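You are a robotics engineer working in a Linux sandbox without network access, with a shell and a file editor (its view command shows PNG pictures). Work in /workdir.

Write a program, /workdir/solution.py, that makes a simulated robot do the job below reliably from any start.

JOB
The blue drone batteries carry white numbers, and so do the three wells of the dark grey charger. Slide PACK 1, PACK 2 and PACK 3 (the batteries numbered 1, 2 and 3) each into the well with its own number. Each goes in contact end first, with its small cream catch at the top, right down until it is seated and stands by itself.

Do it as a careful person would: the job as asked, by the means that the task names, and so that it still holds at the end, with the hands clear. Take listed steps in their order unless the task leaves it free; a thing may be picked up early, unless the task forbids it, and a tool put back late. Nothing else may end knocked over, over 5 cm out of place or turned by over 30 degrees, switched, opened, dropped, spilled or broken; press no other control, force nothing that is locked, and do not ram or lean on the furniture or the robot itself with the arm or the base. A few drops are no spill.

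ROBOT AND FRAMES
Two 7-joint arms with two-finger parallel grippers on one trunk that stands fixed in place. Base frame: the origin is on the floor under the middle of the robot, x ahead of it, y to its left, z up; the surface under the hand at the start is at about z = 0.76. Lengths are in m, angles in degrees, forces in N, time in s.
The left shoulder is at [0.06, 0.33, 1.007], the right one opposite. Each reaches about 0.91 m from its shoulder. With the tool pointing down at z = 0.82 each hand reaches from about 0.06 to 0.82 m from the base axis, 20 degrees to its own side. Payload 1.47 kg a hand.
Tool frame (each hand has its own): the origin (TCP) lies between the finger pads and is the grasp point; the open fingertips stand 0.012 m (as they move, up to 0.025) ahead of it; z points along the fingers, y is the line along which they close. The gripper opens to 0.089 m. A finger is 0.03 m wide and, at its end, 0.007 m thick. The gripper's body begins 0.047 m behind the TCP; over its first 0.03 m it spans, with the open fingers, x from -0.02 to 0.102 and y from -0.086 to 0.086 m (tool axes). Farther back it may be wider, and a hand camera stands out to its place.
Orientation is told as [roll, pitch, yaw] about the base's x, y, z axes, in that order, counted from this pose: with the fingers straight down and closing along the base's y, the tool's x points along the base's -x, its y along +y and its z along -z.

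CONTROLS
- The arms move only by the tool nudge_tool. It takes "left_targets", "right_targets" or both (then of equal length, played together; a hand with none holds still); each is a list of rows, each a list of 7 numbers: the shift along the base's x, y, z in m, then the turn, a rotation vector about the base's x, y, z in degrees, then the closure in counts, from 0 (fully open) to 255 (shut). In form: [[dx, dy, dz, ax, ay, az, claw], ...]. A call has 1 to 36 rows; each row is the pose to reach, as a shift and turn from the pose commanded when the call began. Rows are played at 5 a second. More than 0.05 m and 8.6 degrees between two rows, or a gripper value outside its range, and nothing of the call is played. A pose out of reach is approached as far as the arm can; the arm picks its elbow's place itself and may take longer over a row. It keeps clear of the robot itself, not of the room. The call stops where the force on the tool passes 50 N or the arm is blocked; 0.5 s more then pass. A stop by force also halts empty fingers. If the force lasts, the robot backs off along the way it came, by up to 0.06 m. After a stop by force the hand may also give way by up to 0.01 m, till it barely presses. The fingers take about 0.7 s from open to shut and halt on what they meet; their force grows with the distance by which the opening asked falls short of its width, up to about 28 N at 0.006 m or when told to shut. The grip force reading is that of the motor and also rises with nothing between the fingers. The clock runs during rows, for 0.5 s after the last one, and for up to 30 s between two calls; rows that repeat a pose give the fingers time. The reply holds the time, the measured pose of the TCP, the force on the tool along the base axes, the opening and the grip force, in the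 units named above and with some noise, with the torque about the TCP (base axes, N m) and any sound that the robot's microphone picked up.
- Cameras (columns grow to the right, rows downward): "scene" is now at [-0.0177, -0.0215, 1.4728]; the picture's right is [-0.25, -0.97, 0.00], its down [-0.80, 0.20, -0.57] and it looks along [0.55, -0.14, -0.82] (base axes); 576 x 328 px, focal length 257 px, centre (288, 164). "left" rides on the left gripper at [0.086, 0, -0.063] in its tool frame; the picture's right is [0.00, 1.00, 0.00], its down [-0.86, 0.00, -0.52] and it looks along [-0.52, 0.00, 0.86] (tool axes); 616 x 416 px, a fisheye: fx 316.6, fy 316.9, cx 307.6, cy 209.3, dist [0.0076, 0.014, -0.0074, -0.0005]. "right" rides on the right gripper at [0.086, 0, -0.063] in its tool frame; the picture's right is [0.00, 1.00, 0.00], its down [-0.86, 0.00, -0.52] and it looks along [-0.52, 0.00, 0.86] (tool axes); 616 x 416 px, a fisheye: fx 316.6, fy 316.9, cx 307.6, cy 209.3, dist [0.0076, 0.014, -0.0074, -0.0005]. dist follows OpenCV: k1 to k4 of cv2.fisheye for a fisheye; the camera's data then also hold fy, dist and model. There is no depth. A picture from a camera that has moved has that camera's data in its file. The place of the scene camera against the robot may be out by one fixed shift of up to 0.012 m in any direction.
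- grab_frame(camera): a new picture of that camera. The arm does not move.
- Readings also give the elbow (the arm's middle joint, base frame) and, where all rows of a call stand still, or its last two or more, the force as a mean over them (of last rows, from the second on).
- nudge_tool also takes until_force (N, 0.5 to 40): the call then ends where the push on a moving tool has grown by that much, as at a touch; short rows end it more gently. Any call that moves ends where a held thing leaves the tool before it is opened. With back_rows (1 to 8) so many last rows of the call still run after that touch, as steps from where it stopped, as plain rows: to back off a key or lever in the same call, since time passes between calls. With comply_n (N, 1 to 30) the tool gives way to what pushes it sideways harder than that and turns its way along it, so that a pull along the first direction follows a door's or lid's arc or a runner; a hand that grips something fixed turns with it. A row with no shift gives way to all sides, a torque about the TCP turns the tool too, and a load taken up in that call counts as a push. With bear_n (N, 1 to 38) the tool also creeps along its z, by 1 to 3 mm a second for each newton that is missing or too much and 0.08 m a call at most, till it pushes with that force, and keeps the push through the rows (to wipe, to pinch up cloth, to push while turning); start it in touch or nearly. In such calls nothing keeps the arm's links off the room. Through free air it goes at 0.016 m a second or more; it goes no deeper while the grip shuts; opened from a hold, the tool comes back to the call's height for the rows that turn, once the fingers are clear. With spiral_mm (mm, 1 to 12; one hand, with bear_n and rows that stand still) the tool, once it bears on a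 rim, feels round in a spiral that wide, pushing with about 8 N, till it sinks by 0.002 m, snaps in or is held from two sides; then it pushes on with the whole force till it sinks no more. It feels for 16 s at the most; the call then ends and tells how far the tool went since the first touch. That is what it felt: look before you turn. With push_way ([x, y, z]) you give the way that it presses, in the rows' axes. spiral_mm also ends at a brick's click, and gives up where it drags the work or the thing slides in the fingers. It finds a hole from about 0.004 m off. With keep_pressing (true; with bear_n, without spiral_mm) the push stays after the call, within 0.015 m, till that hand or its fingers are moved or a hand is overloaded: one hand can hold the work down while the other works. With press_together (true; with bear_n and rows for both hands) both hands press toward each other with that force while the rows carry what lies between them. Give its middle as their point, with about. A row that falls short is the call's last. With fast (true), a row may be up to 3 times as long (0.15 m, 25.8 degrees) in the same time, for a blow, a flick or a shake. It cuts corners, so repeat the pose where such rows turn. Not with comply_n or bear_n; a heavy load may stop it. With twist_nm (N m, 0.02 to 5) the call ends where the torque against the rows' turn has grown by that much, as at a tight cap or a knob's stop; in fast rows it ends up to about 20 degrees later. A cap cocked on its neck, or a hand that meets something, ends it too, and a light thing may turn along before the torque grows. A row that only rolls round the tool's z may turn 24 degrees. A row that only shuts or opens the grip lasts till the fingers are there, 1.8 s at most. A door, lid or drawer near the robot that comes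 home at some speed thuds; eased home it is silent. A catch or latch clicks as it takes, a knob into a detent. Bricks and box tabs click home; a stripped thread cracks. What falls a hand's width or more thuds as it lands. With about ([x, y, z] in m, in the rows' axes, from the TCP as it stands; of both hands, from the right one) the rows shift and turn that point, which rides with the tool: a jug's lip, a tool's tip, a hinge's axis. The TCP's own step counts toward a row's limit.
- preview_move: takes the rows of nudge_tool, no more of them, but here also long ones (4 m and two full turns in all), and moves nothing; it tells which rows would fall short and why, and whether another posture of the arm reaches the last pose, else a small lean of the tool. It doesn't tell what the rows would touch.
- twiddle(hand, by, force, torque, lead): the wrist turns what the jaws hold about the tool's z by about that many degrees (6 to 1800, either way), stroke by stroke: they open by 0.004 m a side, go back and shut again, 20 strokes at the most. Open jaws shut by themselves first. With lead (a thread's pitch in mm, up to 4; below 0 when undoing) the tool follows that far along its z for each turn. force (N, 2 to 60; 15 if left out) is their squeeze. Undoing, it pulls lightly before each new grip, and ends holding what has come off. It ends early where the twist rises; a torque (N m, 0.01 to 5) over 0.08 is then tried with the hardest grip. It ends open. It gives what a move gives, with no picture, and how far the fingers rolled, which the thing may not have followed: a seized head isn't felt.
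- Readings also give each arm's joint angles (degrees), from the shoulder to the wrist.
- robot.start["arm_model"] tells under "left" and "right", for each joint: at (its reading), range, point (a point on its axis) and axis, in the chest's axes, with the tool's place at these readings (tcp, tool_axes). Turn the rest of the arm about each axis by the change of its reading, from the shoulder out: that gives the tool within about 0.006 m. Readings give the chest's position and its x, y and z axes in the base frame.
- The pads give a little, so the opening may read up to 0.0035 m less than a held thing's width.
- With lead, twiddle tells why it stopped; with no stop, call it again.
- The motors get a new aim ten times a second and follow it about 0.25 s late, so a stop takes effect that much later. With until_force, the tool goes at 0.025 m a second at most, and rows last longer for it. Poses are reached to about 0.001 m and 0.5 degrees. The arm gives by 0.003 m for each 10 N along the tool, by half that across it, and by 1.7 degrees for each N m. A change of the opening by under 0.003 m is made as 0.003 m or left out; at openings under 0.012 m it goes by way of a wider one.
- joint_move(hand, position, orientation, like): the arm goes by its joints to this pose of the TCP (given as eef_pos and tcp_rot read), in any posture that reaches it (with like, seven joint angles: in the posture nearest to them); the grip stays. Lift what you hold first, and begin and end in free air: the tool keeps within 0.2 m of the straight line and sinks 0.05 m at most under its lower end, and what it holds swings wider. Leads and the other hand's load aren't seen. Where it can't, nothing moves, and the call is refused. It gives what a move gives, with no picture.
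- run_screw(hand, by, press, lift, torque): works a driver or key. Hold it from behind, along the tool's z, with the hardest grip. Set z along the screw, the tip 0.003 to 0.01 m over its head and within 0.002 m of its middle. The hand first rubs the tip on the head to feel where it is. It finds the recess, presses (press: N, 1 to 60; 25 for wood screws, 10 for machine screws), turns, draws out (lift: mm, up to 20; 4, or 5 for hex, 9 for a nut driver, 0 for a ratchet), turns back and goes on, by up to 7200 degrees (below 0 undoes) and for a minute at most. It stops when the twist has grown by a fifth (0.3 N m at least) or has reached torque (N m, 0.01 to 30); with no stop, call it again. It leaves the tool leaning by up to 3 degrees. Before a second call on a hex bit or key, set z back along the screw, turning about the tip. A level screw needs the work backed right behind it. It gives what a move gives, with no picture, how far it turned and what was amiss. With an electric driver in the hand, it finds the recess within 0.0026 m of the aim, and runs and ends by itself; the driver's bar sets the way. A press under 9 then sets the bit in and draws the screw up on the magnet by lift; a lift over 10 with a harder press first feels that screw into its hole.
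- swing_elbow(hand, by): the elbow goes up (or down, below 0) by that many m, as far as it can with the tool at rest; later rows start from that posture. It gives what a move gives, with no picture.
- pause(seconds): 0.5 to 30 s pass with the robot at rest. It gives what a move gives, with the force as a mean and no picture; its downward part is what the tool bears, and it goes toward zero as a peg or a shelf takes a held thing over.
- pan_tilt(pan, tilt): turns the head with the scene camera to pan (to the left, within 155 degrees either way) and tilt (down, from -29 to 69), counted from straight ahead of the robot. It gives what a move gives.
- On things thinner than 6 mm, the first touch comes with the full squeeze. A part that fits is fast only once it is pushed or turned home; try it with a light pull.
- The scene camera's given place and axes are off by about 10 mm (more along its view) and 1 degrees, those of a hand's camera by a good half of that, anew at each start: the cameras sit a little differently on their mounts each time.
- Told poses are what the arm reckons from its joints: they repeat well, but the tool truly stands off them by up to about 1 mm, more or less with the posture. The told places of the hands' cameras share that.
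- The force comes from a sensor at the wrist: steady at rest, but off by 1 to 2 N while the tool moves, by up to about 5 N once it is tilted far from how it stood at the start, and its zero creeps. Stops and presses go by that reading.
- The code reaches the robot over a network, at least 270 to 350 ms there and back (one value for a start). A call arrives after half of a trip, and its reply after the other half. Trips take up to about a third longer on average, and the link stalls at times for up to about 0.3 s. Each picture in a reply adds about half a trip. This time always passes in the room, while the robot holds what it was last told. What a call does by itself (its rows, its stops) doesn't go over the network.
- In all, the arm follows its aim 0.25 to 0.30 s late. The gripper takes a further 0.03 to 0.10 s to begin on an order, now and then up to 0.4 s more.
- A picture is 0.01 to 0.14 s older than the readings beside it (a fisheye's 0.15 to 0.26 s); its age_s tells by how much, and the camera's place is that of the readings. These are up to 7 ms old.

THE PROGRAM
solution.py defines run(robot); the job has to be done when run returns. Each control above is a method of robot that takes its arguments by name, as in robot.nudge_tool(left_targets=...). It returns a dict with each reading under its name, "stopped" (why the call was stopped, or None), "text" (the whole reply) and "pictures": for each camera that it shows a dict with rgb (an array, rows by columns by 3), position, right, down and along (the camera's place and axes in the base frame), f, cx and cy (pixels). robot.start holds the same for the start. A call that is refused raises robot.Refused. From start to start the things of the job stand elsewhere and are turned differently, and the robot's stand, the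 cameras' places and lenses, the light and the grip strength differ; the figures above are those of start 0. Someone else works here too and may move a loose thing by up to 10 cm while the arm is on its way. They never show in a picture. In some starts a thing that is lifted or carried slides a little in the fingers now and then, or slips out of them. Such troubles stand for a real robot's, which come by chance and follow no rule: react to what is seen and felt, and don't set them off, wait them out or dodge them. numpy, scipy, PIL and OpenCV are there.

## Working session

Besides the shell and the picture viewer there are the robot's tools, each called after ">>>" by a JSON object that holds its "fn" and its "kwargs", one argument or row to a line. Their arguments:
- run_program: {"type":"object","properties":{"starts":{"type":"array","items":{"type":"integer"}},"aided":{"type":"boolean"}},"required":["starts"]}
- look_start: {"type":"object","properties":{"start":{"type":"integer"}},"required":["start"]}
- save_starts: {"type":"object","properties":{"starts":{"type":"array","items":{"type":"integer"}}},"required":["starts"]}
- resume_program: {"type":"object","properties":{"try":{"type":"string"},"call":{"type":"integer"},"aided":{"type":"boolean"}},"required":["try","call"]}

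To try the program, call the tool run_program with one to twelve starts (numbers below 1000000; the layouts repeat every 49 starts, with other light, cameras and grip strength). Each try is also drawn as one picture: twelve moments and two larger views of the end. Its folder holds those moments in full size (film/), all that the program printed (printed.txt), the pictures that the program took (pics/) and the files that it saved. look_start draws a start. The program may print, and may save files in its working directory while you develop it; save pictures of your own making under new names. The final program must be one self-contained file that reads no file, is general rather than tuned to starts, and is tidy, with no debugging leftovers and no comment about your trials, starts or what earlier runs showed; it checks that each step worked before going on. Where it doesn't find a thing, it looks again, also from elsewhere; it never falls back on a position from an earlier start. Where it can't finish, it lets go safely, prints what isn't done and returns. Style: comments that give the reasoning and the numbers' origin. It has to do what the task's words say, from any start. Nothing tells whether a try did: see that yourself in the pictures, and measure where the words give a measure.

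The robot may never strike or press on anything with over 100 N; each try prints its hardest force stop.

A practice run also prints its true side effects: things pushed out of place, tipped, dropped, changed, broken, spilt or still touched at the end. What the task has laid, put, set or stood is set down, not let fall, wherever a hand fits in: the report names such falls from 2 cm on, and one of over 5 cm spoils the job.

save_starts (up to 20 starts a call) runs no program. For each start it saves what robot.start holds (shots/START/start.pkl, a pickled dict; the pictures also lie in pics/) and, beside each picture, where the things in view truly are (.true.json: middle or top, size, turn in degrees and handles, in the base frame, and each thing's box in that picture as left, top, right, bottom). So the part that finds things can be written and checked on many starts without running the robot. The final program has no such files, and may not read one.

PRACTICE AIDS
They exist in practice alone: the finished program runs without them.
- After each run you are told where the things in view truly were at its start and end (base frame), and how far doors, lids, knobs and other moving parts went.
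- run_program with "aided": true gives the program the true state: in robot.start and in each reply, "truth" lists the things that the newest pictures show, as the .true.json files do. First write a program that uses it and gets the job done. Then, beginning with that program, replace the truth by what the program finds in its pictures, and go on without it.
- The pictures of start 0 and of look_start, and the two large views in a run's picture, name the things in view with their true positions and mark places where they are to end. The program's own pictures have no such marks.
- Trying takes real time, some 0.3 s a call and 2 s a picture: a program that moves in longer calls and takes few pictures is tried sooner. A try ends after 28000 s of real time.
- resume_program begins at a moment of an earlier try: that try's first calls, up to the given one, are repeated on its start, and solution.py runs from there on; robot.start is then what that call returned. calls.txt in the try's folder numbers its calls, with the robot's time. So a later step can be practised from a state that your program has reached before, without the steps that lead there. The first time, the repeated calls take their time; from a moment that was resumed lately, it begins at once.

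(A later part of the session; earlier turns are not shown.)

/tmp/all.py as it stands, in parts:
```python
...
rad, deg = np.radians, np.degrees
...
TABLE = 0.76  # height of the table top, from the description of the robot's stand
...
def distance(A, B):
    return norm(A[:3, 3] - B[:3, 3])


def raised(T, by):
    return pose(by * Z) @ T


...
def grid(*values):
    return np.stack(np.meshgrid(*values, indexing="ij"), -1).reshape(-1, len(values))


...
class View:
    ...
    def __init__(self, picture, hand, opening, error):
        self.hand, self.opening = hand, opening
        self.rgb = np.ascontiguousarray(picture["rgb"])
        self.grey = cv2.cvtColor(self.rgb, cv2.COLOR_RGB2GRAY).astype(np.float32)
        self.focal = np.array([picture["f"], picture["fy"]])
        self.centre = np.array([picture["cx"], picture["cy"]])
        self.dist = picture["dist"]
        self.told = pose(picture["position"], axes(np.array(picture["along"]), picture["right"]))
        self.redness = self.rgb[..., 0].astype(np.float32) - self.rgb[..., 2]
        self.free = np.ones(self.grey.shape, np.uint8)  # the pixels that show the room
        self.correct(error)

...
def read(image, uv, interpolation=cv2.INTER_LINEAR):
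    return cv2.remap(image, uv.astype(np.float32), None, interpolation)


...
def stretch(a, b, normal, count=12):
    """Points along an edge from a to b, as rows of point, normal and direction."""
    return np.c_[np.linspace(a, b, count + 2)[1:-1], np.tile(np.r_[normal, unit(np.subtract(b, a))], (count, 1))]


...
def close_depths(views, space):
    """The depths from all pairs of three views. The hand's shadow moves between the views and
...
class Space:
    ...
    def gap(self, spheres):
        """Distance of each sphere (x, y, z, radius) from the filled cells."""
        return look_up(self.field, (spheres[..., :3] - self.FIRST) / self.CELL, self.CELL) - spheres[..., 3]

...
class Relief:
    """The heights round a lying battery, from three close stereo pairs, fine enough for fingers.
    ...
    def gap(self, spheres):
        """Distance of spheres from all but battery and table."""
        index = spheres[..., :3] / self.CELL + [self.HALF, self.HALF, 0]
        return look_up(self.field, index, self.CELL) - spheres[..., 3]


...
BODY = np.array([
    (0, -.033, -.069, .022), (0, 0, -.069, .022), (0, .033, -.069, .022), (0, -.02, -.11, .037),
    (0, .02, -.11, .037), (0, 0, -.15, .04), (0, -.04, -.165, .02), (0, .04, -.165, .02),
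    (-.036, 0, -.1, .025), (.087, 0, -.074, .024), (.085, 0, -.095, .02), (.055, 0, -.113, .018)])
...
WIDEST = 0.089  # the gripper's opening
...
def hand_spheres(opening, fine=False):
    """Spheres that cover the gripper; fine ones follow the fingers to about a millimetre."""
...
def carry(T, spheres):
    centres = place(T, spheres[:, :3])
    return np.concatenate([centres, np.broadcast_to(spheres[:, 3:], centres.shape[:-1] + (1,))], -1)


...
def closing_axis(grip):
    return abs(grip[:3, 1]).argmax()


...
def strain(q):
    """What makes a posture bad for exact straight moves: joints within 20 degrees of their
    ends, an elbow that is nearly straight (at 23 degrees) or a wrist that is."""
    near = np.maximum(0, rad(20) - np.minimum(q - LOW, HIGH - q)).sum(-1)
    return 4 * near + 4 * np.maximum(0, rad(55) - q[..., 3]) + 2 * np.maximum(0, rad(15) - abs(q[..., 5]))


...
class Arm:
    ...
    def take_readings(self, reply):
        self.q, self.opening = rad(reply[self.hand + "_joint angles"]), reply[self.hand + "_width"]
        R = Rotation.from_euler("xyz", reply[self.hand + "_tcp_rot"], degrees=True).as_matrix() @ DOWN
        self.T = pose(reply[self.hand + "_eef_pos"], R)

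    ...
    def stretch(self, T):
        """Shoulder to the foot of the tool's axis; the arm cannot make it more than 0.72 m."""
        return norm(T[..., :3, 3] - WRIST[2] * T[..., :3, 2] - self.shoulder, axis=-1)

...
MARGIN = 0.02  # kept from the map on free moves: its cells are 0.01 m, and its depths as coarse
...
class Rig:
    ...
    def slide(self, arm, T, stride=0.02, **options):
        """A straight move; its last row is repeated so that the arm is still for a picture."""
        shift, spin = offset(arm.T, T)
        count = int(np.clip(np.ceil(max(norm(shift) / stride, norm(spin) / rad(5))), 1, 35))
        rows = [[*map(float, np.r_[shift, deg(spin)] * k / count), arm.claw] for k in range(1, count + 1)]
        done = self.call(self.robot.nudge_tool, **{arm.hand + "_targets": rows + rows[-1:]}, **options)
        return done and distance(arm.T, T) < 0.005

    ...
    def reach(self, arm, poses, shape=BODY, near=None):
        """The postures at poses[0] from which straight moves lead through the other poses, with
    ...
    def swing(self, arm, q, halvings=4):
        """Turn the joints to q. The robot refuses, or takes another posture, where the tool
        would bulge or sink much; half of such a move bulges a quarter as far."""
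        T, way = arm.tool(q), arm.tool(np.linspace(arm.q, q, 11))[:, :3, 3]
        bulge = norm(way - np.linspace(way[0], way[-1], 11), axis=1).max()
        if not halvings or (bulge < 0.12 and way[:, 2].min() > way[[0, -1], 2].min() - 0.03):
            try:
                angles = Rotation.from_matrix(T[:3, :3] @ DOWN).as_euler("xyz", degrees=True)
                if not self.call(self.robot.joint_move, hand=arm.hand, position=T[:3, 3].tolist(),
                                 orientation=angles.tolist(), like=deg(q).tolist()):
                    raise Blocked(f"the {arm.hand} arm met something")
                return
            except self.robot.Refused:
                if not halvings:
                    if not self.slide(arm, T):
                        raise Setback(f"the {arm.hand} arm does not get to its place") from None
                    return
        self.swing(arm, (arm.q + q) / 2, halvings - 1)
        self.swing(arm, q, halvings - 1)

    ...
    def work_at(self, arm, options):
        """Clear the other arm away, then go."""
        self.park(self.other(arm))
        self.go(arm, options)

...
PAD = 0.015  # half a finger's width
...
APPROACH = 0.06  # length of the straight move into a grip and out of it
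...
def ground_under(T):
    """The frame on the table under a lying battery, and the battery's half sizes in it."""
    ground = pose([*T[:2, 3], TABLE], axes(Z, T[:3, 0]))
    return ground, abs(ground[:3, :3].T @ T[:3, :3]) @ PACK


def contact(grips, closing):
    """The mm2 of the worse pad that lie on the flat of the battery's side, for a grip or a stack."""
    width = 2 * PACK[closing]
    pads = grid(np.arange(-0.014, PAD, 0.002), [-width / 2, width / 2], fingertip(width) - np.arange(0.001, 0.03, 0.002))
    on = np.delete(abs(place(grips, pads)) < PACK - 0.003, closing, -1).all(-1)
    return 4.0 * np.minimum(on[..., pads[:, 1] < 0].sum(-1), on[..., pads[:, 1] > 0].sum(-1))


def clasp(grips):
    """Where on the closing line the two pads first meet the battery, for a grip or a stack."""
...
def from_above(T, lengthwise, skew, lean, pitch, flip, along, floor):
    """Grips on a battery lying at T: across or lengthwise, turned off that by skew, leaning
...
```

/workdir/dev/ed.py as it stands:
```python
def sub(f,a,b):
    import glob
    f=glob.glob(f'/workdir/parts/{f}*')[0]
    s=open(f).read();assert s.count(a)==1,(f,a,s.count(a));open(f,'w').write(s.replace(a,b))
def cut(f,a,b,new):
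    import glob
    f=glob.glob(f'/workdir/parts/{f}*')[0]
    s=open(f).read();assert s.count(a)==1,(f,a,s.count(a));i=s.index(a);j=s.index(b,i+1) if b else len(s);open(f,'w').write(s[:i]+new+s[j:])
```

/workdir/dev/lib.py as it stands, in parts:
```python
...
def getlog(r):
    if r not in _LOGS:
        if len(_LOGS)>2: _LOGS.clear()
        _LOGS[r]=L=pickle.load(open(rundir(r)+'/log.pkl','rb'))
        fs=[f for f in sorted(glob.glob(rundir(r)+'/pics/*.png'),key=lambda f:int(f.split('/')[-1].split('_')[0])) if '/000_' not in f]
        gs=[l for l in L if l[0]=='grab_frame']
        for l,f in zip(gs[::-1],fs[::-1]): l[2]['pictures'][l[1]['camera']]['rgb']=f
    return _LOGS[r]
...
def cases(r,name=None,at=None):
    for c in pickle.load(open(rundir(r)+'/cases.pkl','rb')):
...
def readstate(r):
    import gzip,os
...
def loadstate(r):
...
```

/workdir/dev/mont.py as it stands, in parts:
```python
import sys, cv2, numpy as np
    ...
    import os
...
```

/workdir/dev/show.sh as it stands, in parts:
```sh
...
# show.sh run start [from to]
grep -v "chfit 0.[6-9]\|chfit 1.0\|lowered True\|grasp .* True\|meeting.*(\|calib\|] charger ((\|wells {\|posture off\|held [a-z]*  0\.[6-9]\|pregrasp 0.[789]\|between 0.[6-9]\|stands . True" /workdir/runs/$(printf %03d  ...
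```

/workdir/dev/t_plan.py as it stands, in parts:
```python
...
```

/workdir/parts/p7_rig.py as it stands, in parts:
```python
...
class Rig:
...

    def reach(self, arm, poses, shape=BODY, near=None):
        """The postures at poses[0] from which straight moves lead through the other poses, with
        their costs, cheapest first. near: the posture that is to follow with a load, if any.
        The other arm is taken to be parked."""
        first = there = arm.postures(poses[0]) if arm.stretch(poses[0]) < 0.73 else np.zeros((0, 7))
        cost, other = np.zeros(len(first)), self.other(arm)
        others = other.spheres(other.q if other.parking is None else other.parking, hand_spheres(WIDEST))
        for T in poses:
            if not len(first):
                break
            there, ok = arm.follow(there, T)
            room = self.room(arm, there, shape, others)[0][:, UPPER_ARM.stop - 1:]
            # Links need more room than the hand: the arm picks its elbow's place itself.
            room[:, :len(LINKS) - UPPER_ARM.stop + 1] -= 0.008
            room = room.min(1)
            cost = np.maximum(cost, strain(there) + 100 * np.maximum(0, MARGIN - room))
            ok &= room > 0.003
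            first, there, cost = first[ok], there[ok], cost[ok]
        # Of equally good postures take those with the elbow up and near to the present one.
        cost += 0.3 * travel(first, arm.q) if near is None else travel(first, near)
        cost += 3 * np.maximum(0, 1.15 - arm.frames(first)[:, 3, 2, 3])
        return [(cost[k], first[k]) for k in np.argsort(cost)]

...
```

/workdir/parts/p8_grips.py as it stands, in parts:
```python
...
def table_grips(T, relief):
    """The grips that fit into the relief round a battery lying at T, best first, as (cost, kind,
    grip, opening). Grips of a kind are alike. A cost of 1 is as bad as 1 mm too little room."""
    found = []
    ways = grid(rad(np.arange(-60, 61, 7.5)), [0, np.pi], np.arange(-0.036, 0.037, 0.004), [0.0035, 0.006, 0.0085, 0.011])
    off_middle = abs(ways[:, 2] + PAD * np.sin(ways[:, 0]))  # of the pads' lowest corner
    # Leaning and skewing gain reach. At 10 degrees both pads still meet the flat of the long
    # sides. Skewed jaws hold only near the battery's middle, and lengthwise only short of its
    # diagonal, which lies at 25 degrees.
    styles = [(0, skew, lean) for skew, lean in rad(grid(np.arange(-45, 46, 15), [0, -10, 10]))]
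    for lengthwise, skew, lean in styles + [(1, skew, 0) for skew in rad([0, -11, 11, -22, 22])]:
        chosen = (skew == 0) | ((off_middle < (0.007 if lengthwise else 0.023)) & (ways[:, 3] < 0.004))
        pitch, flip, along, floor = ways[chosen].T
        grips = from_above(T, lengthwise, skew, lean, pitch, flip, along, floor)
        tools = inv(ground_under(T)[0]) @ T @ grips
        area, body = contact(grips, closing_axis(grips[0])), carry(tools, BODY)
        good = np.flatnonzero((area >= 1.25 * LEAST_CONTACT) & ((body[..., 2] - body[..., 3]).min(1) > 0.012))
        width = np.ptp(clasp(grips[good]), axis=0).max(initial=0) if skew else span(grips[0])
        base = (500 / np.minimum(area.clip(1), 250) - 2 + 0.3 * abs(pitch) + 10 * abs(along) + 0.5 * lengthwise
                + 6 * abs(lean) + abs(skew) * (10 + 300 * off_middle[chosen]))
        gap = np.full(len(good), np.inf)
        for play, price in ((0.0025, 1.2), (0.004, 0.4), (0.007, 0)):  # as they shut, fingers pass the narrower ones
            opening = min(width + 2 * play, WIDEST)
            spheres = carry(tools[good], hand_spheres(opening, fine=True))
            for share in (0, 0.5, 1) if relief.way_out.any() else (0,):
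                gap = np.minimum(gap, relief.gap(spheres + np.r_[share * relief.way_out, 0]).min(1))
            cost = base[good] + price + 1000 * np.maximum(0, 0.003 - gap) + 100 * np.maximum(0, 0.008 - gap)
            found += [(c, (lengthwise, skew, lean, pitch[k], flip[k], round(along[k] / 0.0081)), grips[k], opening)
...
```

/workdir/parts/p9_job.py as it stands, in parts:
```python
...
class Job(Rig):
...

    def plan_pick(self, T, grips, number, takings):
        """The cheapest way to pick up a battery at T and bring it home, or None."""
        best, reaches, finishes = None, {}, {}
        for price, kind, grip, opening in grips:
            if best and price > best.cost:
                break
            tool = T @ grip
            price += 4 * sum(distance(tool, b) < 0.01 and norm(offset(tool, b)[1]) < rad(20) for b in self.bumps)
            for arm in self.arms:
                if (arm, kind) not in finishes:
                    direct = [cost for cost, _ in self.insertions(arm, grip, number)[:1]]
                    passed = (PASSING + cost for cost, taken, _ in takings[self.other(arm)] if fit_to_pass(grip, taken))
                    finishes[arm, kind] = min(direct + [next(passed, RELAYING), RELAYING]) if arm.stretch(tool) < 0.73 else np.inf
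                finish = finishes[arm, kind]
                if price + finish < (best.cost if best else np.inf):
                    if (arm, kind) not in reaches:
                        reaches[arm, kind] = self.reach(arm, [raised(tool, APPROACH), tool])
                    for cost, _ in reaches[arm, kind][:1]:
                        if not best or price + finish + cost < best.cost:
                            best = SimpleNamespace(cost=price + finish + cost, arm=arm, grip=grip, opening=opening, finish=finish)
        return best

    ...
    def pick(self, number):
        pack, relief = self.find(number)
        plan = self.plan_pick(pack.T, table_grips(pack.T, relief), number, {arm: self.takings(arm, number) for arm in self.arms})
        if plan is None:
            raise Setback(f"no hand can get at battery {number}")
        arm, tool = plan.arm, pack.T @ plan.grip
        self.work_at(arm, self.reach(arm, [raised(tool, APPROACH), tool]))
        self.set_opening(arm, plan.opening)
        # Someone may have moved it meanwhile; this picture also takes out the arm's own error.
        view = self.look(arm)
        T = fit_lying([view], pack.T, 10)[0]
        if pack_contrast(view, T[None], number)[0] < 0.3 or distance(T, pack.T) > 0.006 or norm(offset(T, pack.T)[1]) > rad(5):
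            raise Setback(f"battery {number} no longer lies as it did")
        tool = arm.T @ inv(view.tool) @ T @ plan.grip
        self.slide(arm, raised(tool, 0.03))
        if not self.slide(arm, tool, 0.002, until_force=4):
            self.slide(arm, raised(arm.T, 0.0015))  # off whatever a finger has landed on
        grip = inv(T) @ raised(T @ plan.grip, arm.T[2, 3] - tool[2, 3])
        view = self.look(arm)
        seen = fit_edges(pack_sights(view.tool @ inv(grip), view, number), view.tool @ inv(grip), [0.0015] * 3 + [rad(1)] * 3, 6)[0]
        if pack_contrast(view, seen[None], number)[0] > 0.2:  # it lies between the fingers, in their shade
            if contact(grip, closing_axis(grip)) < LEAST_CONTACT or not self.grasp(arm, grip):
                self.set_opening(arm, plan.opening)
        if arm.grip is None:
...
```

```bash
cd /workdir; cat >> dev/lib.py <<'E'
def planstate(f):
    st=readstate(f);job=loadstate(f);c=next(cases(st['run'],'find_packs',(st['at'],)));views=c.v
    if 'T' not in st: st['T']=min((p[0] for p in c.r),key=lambda T:distance(T,views[0].T));st['number']=max(*[p[2] for p in c.r if p[0] is st['T']],key=lambda k:[p[2] for p in c.r if p[0] is st['T']][0][k])
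    depths=close_depths(views,job.space);T=st['T']
    return job,T,st['number'],views,Relief(job.space,views,depths,*ground_under(T))
E
cat > /tmp/a.py <<'E'
exec(open('/workdir/dev/lib.py').read())
def cyl(S,x,y,r,h):
    d=np.hypot(S[...,0]-x,S[...,1]-y)-r;z=S[...,2]-TABLE-h
    return (np.hypot(d.clip(0),z.clip(0))-S[...,3]).min(-1)
for name,mx,my in (('017_start44_158',0.71,-0.228),('014_start7_166',0.76,-0.278)):
  job,T,number,views,relief=planstate(name);arm=job.arms[1];print(name,T[:3,3],deg(np.arctan2(T[1,0],T[0,0])))
  ways=grid(rad(np.arange(-60,61,3.75)),[0,np.pi],np.arange(-0.036,0.037,0.004),[0.0025])
  for lw,skew,lean in [(0,s,l) for s in range(-45,46,15) for l in (0,-10,10,-16,16)]+[(1,s,0) for s in (0,-11,11,-22,22)]:
    pitch,flip,along,floor=ways.T
    if skew: 
        ch=abs(along+PAD*np.sin(pitch))<(0.007 if lw else 0.023);pitch,flip,along,floor=ways[ch].T
    g=from_above(T,lw,rad(skew),rad(lean),pitch,flip,along,floor);tools=T@g
    ok=(arm.stretch(tools)<0.712)&(contact(g,closing_axis(g[0]))>=45)
    if not ok.any(): continue
    w=np.ptp(clasp(g[ok]),axis=0).max()
    S=carry(tools[ok],hand_spheres(min(w+0.006,WIDEST),True))
    true=np.minimum(cyl(S,mx,my,0.039,0.095),cyl(S,mx+0.106,my-0.117,0.059,0.111));m=job.space.gap(S[:,:12]).min(1)
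    rg=relief.gap(carry(inv(ground_under(T)[0])@tools[ok],hand_spheres(min(w+0.006,WIDEST),True))).min(1)
    k=true.argmax()
    if true[k]>-0.003: print(lw,skew,lean,'true %.0f map %.0f relief %.0f'%(1e3*true[k],1e3*m[k],1e3*rg[k]),'pitch',deg(pitch[ok][k]).round(),'flip',flip[ok][k].round(),'along',along[ok][k].round(3),'area',contact(g[ok][k],closing_axis(g[0])))
E
python /tmp/a.py
```

```text
017_start44_158 [ 0.8253 -0.2071  0.7695] 82.43830534048647
0 -45 0 true 8 map -7 relief 8 pitch -19.0 flip 3.0 along 0.016 area 252.0
0 -45 -10 true 9 map -5 relief 11 pitch -15.0 flip 3.0 along 0.024 area 164.0
0 -45 -16 true 10 map -4 relief 13 pitch -11.0 flip 3.0 along 0.02 area 120.0
0 -30 0 true 14 map -1 relief -2 pitch -22.0 flip 3.0 along 0.02 area 216.0
0 -30 -10 true 13 map -4 relief -8 pitch -11.0 flip 3.0 along -0.0 area 132.0
0 -30 -16 true 13 map -1 relief 11 pitch -7.0 flip 3.0 along 0.02 area 132.0
0 -15 -10 true 13 map -1 relief -9 pitch -15.0 flip 3.0 along 0.024 area 140.0
0 -15 -16 true 19 map 3 relief -1 pitch -4.0 flip 3.0 along 0.02 area 128.0
0 0 -16 true 19 map 7 relief -4 pitch -4.0 flip 3.0 along 0.036 area 56.0
0 15 -16 true 4 map -0 relief -15 pitch 22.0 flip 3.0 along 0.012 area 56.0
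0 45 0 true -2 map -20 relief -18 pitch 60.0 flip 3.0 along 0.008 area 92.0
0 45 -10 true 4 map -7 relief -8 pitch 11.0 flip 3.0 along -0.024 area 160.0
0 45 -16 true 4 map -8 relief -11 pitch 11.0 flip 3.0 along -0.024 area 132.0
1 0 0 true 0 map -14 relief -9 pitch 15.0 flip 0.0 along -0.0 area 276.0
1 -11 0 true 6 map -8 relief 0 pitch 19.0 flip 0.0 along -0.008 area 184.0
1 -22 0 true 12 map -4 relief -4 pitch 22.0 flip 0.0 along -0.012 area 72.0
014_start7_166 [ 0.9011 -0.2383  0.7695] -146.58740003173125
0 -45 0 true 18 map -2 relief 6 pitch 41.0 flip 0.0 along -0.028 area 120.0
0 -45 -10 true 13 map -7 relief -1 pitch 34.0 flip 0.0 along -0.02 area 48.0
0 -45 10 true 24 map -23 relief -23 pitch 49.0 flip 3.0 along -0.032 area 64.0
0 -45 -16 true 1 map -19 relief -11 pitch 34.0 flip 0.0 along -0.024 area 48.0
0 -45 16 true 30 map 13 relief 14 pitch 45.0 flip 0.0 along -0.012 area 84.0
0 -30 0 true 14 map -2 relief -3 pitch 38.0 flip 0.0 along -0.028 area 152.0
0 -30 -10 true -1 map -22 relief -9 pitch 34.0 flip 0.0 along -0.016 area 56.0
0 -30 10 true 22 map 4 relief 0 pitch 41.0 flip 0.0 along -0.032 area 92.0
0 -30 16 true 28 map 11 relief 6 pitch 41.0 flip 0.0 along -0.032 area 60.0
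0 -15 0 true 6 map -16 relief -12 pitch 38.0 flip 0.0 along -0.028 area 184.0
0 -15 -10 true -0 map -17 relief -18 pitch 41.0 flip 0.0 along -0.024 area 48.0
0 -15 10 true 11 map -7 relief -5 pitch 38.0 flip 0.0 along -0.032 area 76.0
0 -15 16 true -0 map -12 relief -3 pitch 26.0 flip 0.0 along 0.004 area 48.0
0 0 0 true 6 map -16 relief -10 pitch 45.0 flip 0.0 along -0.032 area 180.0
0 0 10 true 10 map -12 relief -7 pitch 38.0 flip 0.0 along -0.032 area 56.0
0 15 10 true -2 map -19 relief -14 pitch 38.0 flip 0.0 along -0.012 area 60.0
1 22 0 true 3 map -20 relief -20 pitch -56.0 flip 0.0 along 0.016 area 52.0
```

```bash
cd /workdir; cat > /tmp/e.py <<'E'
exec(open('/workdir/dev/ed.py').read())
sub('p8','''    # Leaning and skewing gain reach. At 10 degrees both pads still meet the flat of the long
    # sides. Skewed jaws hold only near the battery's middle, and lengthwise only short of its
    # diagonal, which lies at 25 degrees.
    styles = [(0, skew, lean) for skew, lean in rad(grid(np.arange(-45, 46, 15), [0, -10, 10]))]''','''    # Leaning and skewing gain reach. Up to 16 degrees of lean both pads meet the flat of the long
    # sides. Skewed jaws hold only near the battery's middle, and lengthwise only short of its
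    # diagonal, which lies at 25 degrees.
    styles = [(0, skew, lean) for skew, lean in rad(grid(np.arange(-45, 46, 15), [0, -10, 10, -16, 16]))]''')
sub('p8','+ 6 * abs(lean) +','+ 36 * lean ** 2 +')
sub('p8','[0.0035, 0.006, 0.0085, 0.011])','[0.003, 0.0057, 0.0083, 0.011])')
sub('p7','''    def reach(self, arm, poses, shape=BODY, near=None):''','''    def reach(self, arm, poses, shape=BODY, near=None, squeeze=0.0):''')
sub('p7','''        The other arm is taken to be parked."""''','''        squeeze: how much less room than usual will do, at a high cost. The other arm is taken
        to be parked."""''')
sub('p7','''            cost = np.maximum(cost, strain(there) + 100 * np.maximum(0, MARGIN - room))
            ok &= room > 0.003''','''            cost = np.maximum(cost, strain(there) + 100 * np.maximum(0, MARGIN - room) + 700 * np.maximum(0, 0.003 - room))
            ok &= room > 0.003 - squeeze''')
sub('p9','''                        reaches[arm, kind] = self.reach(arm, [raised(tool, APPROACH), tool])
                    for cost, _ in reaches[arm, kind][:1]:''','''                        reaches[arm, kind] = self.approaches(arm, tool)
                    for cost, _ in reaches[arm, kind][:1]:''')
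sub('p9','''        self.work_at(arm, self.reach(arm, [raised(tool, APPROACH), tool]))''','''        self.work_at(arm, self.approaches(arm, tool))''')
sub('p9','''    def plan_pick(''','''    def approaches(self, arm, tool):
        """Postures from which the arm can come down into a grip. The map fattens things by about
        a cell and the way down is felt for, so at need the hand may graze what the map shows."""
        return self.reach(arm, [raised(tool, APPROACH), tool], squeeze=0.008)

    def plan_pick(''')
sub('p9','''        self.slide(arm, raised(tool, 0.03))
        if not self.slide(arm, tool, 0.002, until_force=4):''','''        if not (self.slide(arm, raised(tool, 0.03), 0.004, until_force=5) and self.slide(arm, tool, 0.002, until_force=4)):''')
E
python /tmp/e.py; python dev/t_plan.py 017_start44_158 017_start44_179 017_start44_207 014_start7_166 014_start7_187 017_start36_71 017_start36_78 016_start34_70
```

```text
017_start44_158 11537 [0. 0. 0.] right cost 20.0 fin 6.0 open 0.0890 p[-1.  2. 21.] z[ 0.18 -0.18 -0.97] gap 9.1 area 284.0 0.8 0.6
017_start44_179 12169 [0. 0. 0.] right cost 23.5 fin 6.0 open 0.0890 p[-1.  2. 21.] z[ 0.18 -0.18 -0.97] gap 8.2 area 284.0 1.0 0.8
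017_start44_207 12535 [0. 0. 0.] right cost 23.5 fin 6.0 open 0.0890 p[-1.  2. 21.] z[ 0.18 -0.18 -0.97] gap 8.1 area 284.0 1.0 0.9
014_start7_166 19876 [0. 0. 0.] right cost 25.7 fin 6.0 open 0.0890 p[-8. -9. 23.] z[-0.41  0.59 -0.7 ] gap 5.0 area 84.0 1.1 0.8
014_start7_187 20449 [0. 0. 0.] right cost 24.4 fin 6.0 open 0.0890 p[-8. -9. 23.] z[-0.41  0.59 -0.7 ] gap 3.7 area 84.0 1.1 0.8
017_start36_71 4642 [0. 0. 0.] None 1.0 0.3
017_start36_78 4375 [0. 0. 0.] right cost 22.4 fin 6.0 open 0.0890 p[13. -6. 21.] z[-0.5   0.5  -0.71] gap 0.1 area 180.0 1.0 0.3
016_start34_70 5023 [0. 0. 0.] right cost 19.2 fin 6.0 open 0.0400 p[43. -0. 20.] z[-0.79  0.   -0.61] gap -1.9 area 76.0 1.0 0.3
```

View /workdir/v/a.png

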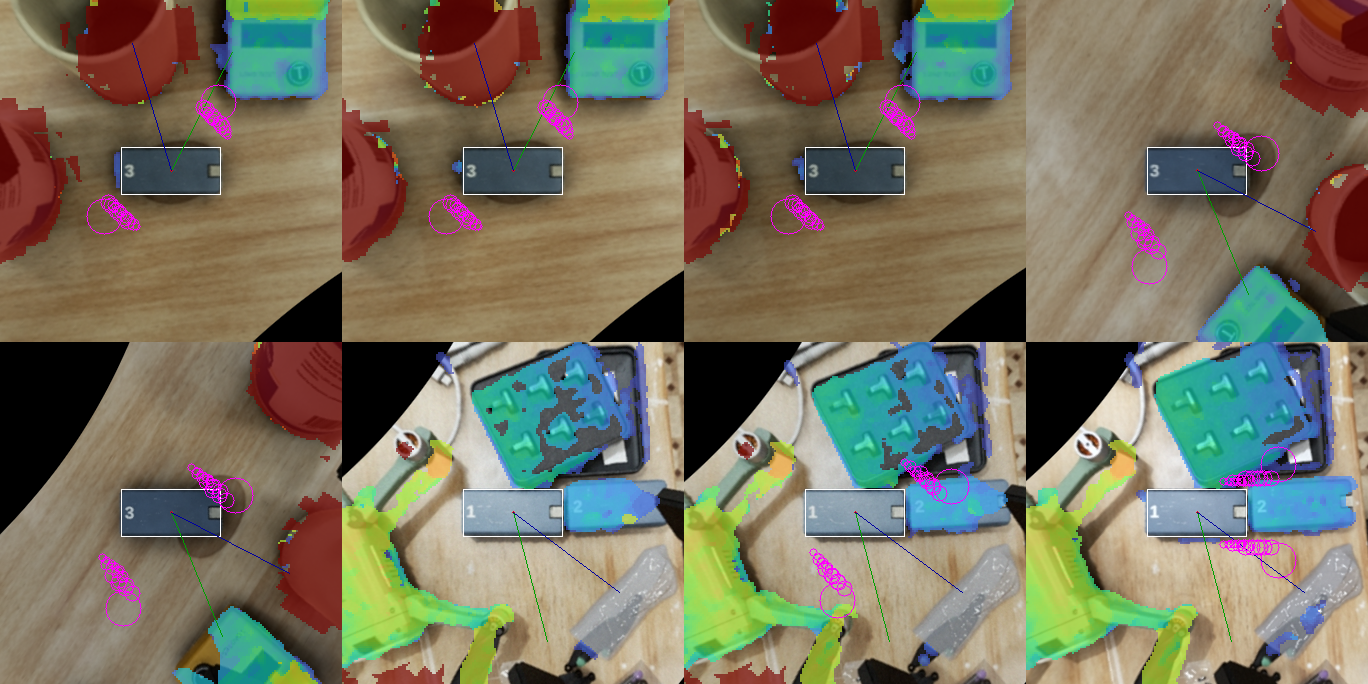

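```bash
cd /workdir; grep -c "posture off" runs/01[67]_start*/dev.txt | tr '\n' ' ' | sed 's/runs\///g; s/\/dev.txt//g'; echo; grep -h "posture off" runs/01[67]_start*/dev.txt | cut -c1-130 | sed 's/  */ /g' | uniq | awk '{print}' | head -30; python - <<'E'
exec(open('/workdir/dev/lib.py').read())
L=getlog('017_start38')
for i in range(78,92):
    n,k,r=L[i]
    if n=='joint_move': print(i,k['hand'],np.round(k['position'],2),np.round(k['like']),r if isinstance(r,str) else np.round(r[k['hand']+'_joint angles']))
    elif n=='nudge_tool': print(i,n,[(a,len(b)) for a,b in k.items() if 'targ' in a],r['text'][:200].replace('\n',' ') if i==88 else '')
E
```

```text
016_start19:1 016_start24:1 016_start25:1 016_start26:5 016_start27:2 016_start28:3 016_start29:2 016_start30:3 016_start32:1 016_start33:3 016_start34:0 016_start35:2 017_start36:1 017_start37:2 017_start38:4 017_start40:1 017_start41:1 017_start42:1 017_start43:0 017_start44:0 017_start45:6 017_start46:12 017_start47:2 017_start48:1 
[ 35 51] posture off right [-9. -1. 10. 0. -2. -0. 1.] [ 14. 6. -40. 98. 32. 41. -42.]
[ 26 39] posture off right [ 9. 5. -3. 1. -9. -3. 8.] [-14. -67. 35. 134. 26. 69. 12.]
[ 36 55] posture off right [-10. -1. 10. 0. -2. -0. 1.] [ 14. 6. -40. 98. 32. 41. -42.]
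[ 10 18] posture off left [-8. -0. 8. -0. -0. 1. -0.] [ 45. 4. -23. 100. -23. 38. 36.]
[ 15 24] posture off left [-9. -1. 10. 0. -2. -1. 1.] [ 14. 6. -40. 98. 32. 41. -42.]
[ 73 124] posture off right [ 9. -0. -9. 0. 0. -0. 0.] [-13. 1. -3. 138. 31. 29. -72.]
[141 249] posture off left [ 9. -0. -9. 0. -0. -1. 0.] [ 11. 3. 51. 119. -119. 46. -96.]
[ 26 36] posture off right [ 9. 5. -3. 1. -9. -3. 8.] [-14. -67. 35. 134. 26. 69. 12.]
[141 238] posture off right [-8. 0. 8. -0. -0. 0. 0.] [-23. 2. -8. 135. 0. 43. -30.]
[ 4 8] posture off left [ 9. 5. -3. 1. -9. -4. 8.] [-14. -67. 35. 134. 26. 69. 12.]
[ 26 35] posture off right [ 9. 5. -3. 1. -9. -4. 8.] [-14. -67. 35. 134. 26. 69. 12.]
[137 226] posture off right [ 15. -0. -15. -0. 0. 1. -0.] [-47. 2. 26. 131. 31. 76. 24.]
[ 4 9] posture off left [ 9. 5. -3. 1. -9. -3. 8.] [-14. -67. 35. 134. 26. 69. 12.]
[ 26 39] posture off right [ 9. 5. -2. 1. -9. -3. 8.] [-14. -67. 35. 134. 26. 69. 12.]
[ 27 38] posture off right [ 9. 5. -2. 1. -9. -3. 8.] [-14. -67. 35. 134. 26. 69. 12.]
[118 205] posture off right [ 13. -0. -13. 0. -0. 1. 0.] [-53. 2. 20. 147. 98. -31. -15.]
[144 252] posture off right [ 4. 0. -2. 1. -10. -1. 10.] [-73. -10. 47. 106. 146. -13. -89.]
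[ 27 39] posture off right [ 9. 5. -3. 1. -9. -3. 8.] [-14. -67. 35. 134. 26. 69. 12.]
[ 15 24] posture off left [-8. -0. 8. -0. -2. -0. 1.] [ 14. 6. -40. 98. 32. 41. -42.]
[ 36 54] posture off right [-9. -1. 10. -0. -2. -0. 1.] [ 14. 6. -40. 98. 32. 41. -42.]
[138 249] posture off left [-2. 2. 5. -2. 5. -1. -8.] [ 3. 36. 40. 84. 46. -25. -41.]
[ 15 23] posture off left [-8. -1. 9. 0. -2. -0. 1.] [ 14. 6. -40. 98. 32. 41. -42.]
[ 36 52] posture off right [-9. -0. 9. -0. -2. 0. 1.] [ 14. 6. -40. 98. 32. 41. -42.]
[ 38 55] posture off right [-9. -1. 10. 0. -1. -0. 1.] [ 14. 6. -40. 98. 32. 41. -42.]
[ 5 9] posture off left [ 9. 5. -2. 1. -9. -3. 8.] [-14. -67. 35. 134. 26. 69. 12.]
[ 27 38] posture off right [ 9. 5. -3. 1. -9. -4. 8.] [-14. -67. 35. 134. 26. 69. 12.]
[ 4 8] posture off left [ 9. 5. -3. 1. -9. -3. 8.] [-14. -67. 35. 134. 26. 69. 12.]
[ 25 39] posture off right [ 9. 5. -3. 1. -9. -3. 8.] [-14. -67. 35. 134. 26. 69. 12.]
[ 85 141] posture off left [-23. 4. 27. -2. -21. 6. 13.] [ -80. -30. 146. 99. -23. 29. -103.]
[ 36 53] posture off right [-9. -1. 10. -0. -2. -0. 1.] [ 14. 6. -40. 98. 32. 41. -42.]
78 left [ 0.34 -0.29  0.97] [ -81.  -26.  147.   98.  -24.   33. -104.] [ -78.  -27.  144.   98.  -22.   32. -106.]
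79 left [ 0.34 -0.29  0.93] [ -82.  -31.  148.  100.  -25.   27. -102.] it found no way there; nothing moved
80 left [ 0.34 -0.29  0.95] [ -80.  -29.  146.   99.  -23.   30. -104.] [ -79.  -30.  144.   99.  -21.   30. -105.]
81 left [ 0.34 -0.29  0.93] [ -82.  -31.  148.  100.  -25.   27. -102.] it found no way there; nothing moved
82 left [ 0.34 -0.29  0.94] [ -80.  -30.  146.   99.  -23.   29. -103.] it found no way there; nothing moved
83 left [ 0.34 -0.29  0.94] [ -80.  -30.  145.   99.  -22.   29. -104.] [ -79.  -30.  144.  100.  -21.   29. -105.]
84 left [ 0.34 -0.29  0.94] [ -80.  -30.  146.   99.  -23.   29. -103.] it found no way there; nothing moved
85 nudge_tool [('left_targets', 2)] 
86 left [ 0.34 -0.29  0.93] [ -82.  -31.  148.  100.  -25.   27. -102.] it found no way there; nothing moved
87 left [ 0.34 -0.29  0.92] [-93. -29. 160.  99. -34.  31. -96.] it found no way there; nothing moved
88 nudge_tool [('left_targets', 2)] time: 142.8 left_eef_pos: [0.3396, -0.2895, 0.9371] left_tcp_rot: [-9.8, -37.9, -10.6] left_wrist_force: [0.0, -0.4, 0.1] left_torque: [0.06, 0.01, 0.05] left_width: 0.0547 left_finger_force: 0.0 left
89 left [ 0.34 -0.24  1.  ] [-94. -20. 164.  96. -36.  51. -89.] [-88. -21. 158.  96. -33.  50. -90.]
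90 left [0.57 0.26 1.06] [-74. -27.  80. 111.   0.  59. -77.] [-72. -24.  80. 111.  -2.  59. -75.]
91 left [0.37 0.59 1.16] [-59. -32.   3. 126.  34.  68. -64.] [-58. -32.   2. 126.  34.  68. -64.]
```

```bash
cd /workdir; ls; wc -l parts/*; cat dev/build.sh; cat parts/p1_base* 
```

```text
__pycache__
dev
parts
pics
runs
shots
solution.py
start0
v
   111 parts/p1_base.py
   157 parts/p2_view.py
   143 parts/p3_calib.py
   231 parts/p4_map.py
   312 parts/p5_things.py
   160 parts/p6_arm.py
   315 parts/p7_rig.py
   142 parts/p8_grips.py
   448 parts/p9_job.py
  2019 total
#!/bin/bash
cd /workdir; cat parts/p*.py > solution.py; [ "$1" = final ] || cat dev/hooks.py >> solution.py; python -m py_compile solution.py && wc -l solution.py
"""Stand the drone batteries 1, 2 and 3 in the charger wells that carry the same numbers.

A battery lies flat but has to go in upright, held by the sides of its catch end. Where one
hand can get such a grip off the table and reach the well with it, it does all. Otherwise it
passes the battery to the other hand in the air, or first lays it down at a better place.

Before anything is touched the hand cameras photograph the table in stereo pairs. These
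calibrate the cameras, show the batteries and the charger, and carve out the free space in
which all moves are planned. Each thing is measured again just before a hand goes for it.

Lengths are in m, forces in N, angles in radians unless named as degrees. A pose is a 4 x 4
matrix, in the base frame unless said otherwise.
"""
import copy
import itertools
from types import SimpleNamespace

import cv2
import numpy as np
from numpy.linalg import inv, norm
from scipy import ndimage
from scipy.linalg import block_diag
from scipy.sparse.csgraph import dijkstra
from scipy.spatial.distance import cdist
from scipy.spatial.transform import Rotation

rad, deg = np.radians, np.degrees
X, Y, Z = np.eye(3)
TABLE = 0.76  # height of the table top, from the description of the robot's stand


class Setback(Exception):
    """A step did not work out; the job goes on from what the hands then hold."""


class Blocked(Setback):
    """An arm met something that the map does not hold."""


class Dropped(Setback):
    def __init__(self, arm):
        super().__init__(f"the battery left the {arm.hand} hand")
        self.arm = arm


# ---------------------------------------------------------------- geometry

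def unit(v):
    return v / (norm(v, axis=-1, keepdims=True) + 1e-12)


def turn(axis, angle):
    """Rotation about axis 0, 1 or 2; one matrix for each angle of an array."""
    i, j = (axis + 1) % 3, (axis + 2) % 3
    R = np.zeros(np.shape(angle) + (3, 3))
    R[..., axis, axis] = 1
    R[..., i, i] = R[..., j, j] = np.cos(angle)
    R[..., j, i] = np.sin(angle)
    R[..., i, j] = -R[..., j, i]
    return R


def pose(p=(0, 0, 0), R=np.eye(3)):
    T = np.zeros(np.broadcast_shapes(np.shape(p)[:-1], np.shape(R)[:-2]) + (4, 4))
    T[..., :3, :3], T[..., :3, 3], T[..., 3, 3] = R, p, 1
    return T


def step(d):
    """The pose for a shift d[:3] and a rotation vector d[3:]."""
    d = np.asarray(d, float)
    return pose(d[..., :3], Rotation.from_rotvec(d[..., 3:]).as_matrix())


def axes(z, x):
    """The rotation whose third axis is z and whose first is as near to x as can be."""
    y = unit(np.cross(z, x))
    return np.column_stack([np.cross(y, unit(z)), y, unit(z)])


def place(T, points):
    """Points of a body at pose T (or at each of a stack of poses)."""
    return points @ np.swapaxes(T[..., :3, :3], -1, -2) + T[..., None, :3, 3]


def offset(A, B):
    """Shift and rotation vector that lead from pose A to pose B."""
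    return B[:3, 3] - A[:3, 3], Rotation.from_matrix(B[:3, :3] @ A[:3, :3].T).as_rotvec()


def between(A, B, share):
    shift, spin = offset(A, B)
    return pose(A[:3, 3] + share * shift, Rotation.from_rotvec(share * spin).as_matrix() @ A[:3, :3])


def distance(A, B):
    return norm(A[:3, 3] - B[:3, 3])


def raised(T, by):
    return pose(by * Z) @ T


def backed(T, by):
    """A tool pose drawn back along the fingers."""
    return T @ pose(-by * Z)


def grid(*values):
    return np.stack(np.meshgrid(*values, indexing="ij"), -1).reshape(-1, len(values))
```

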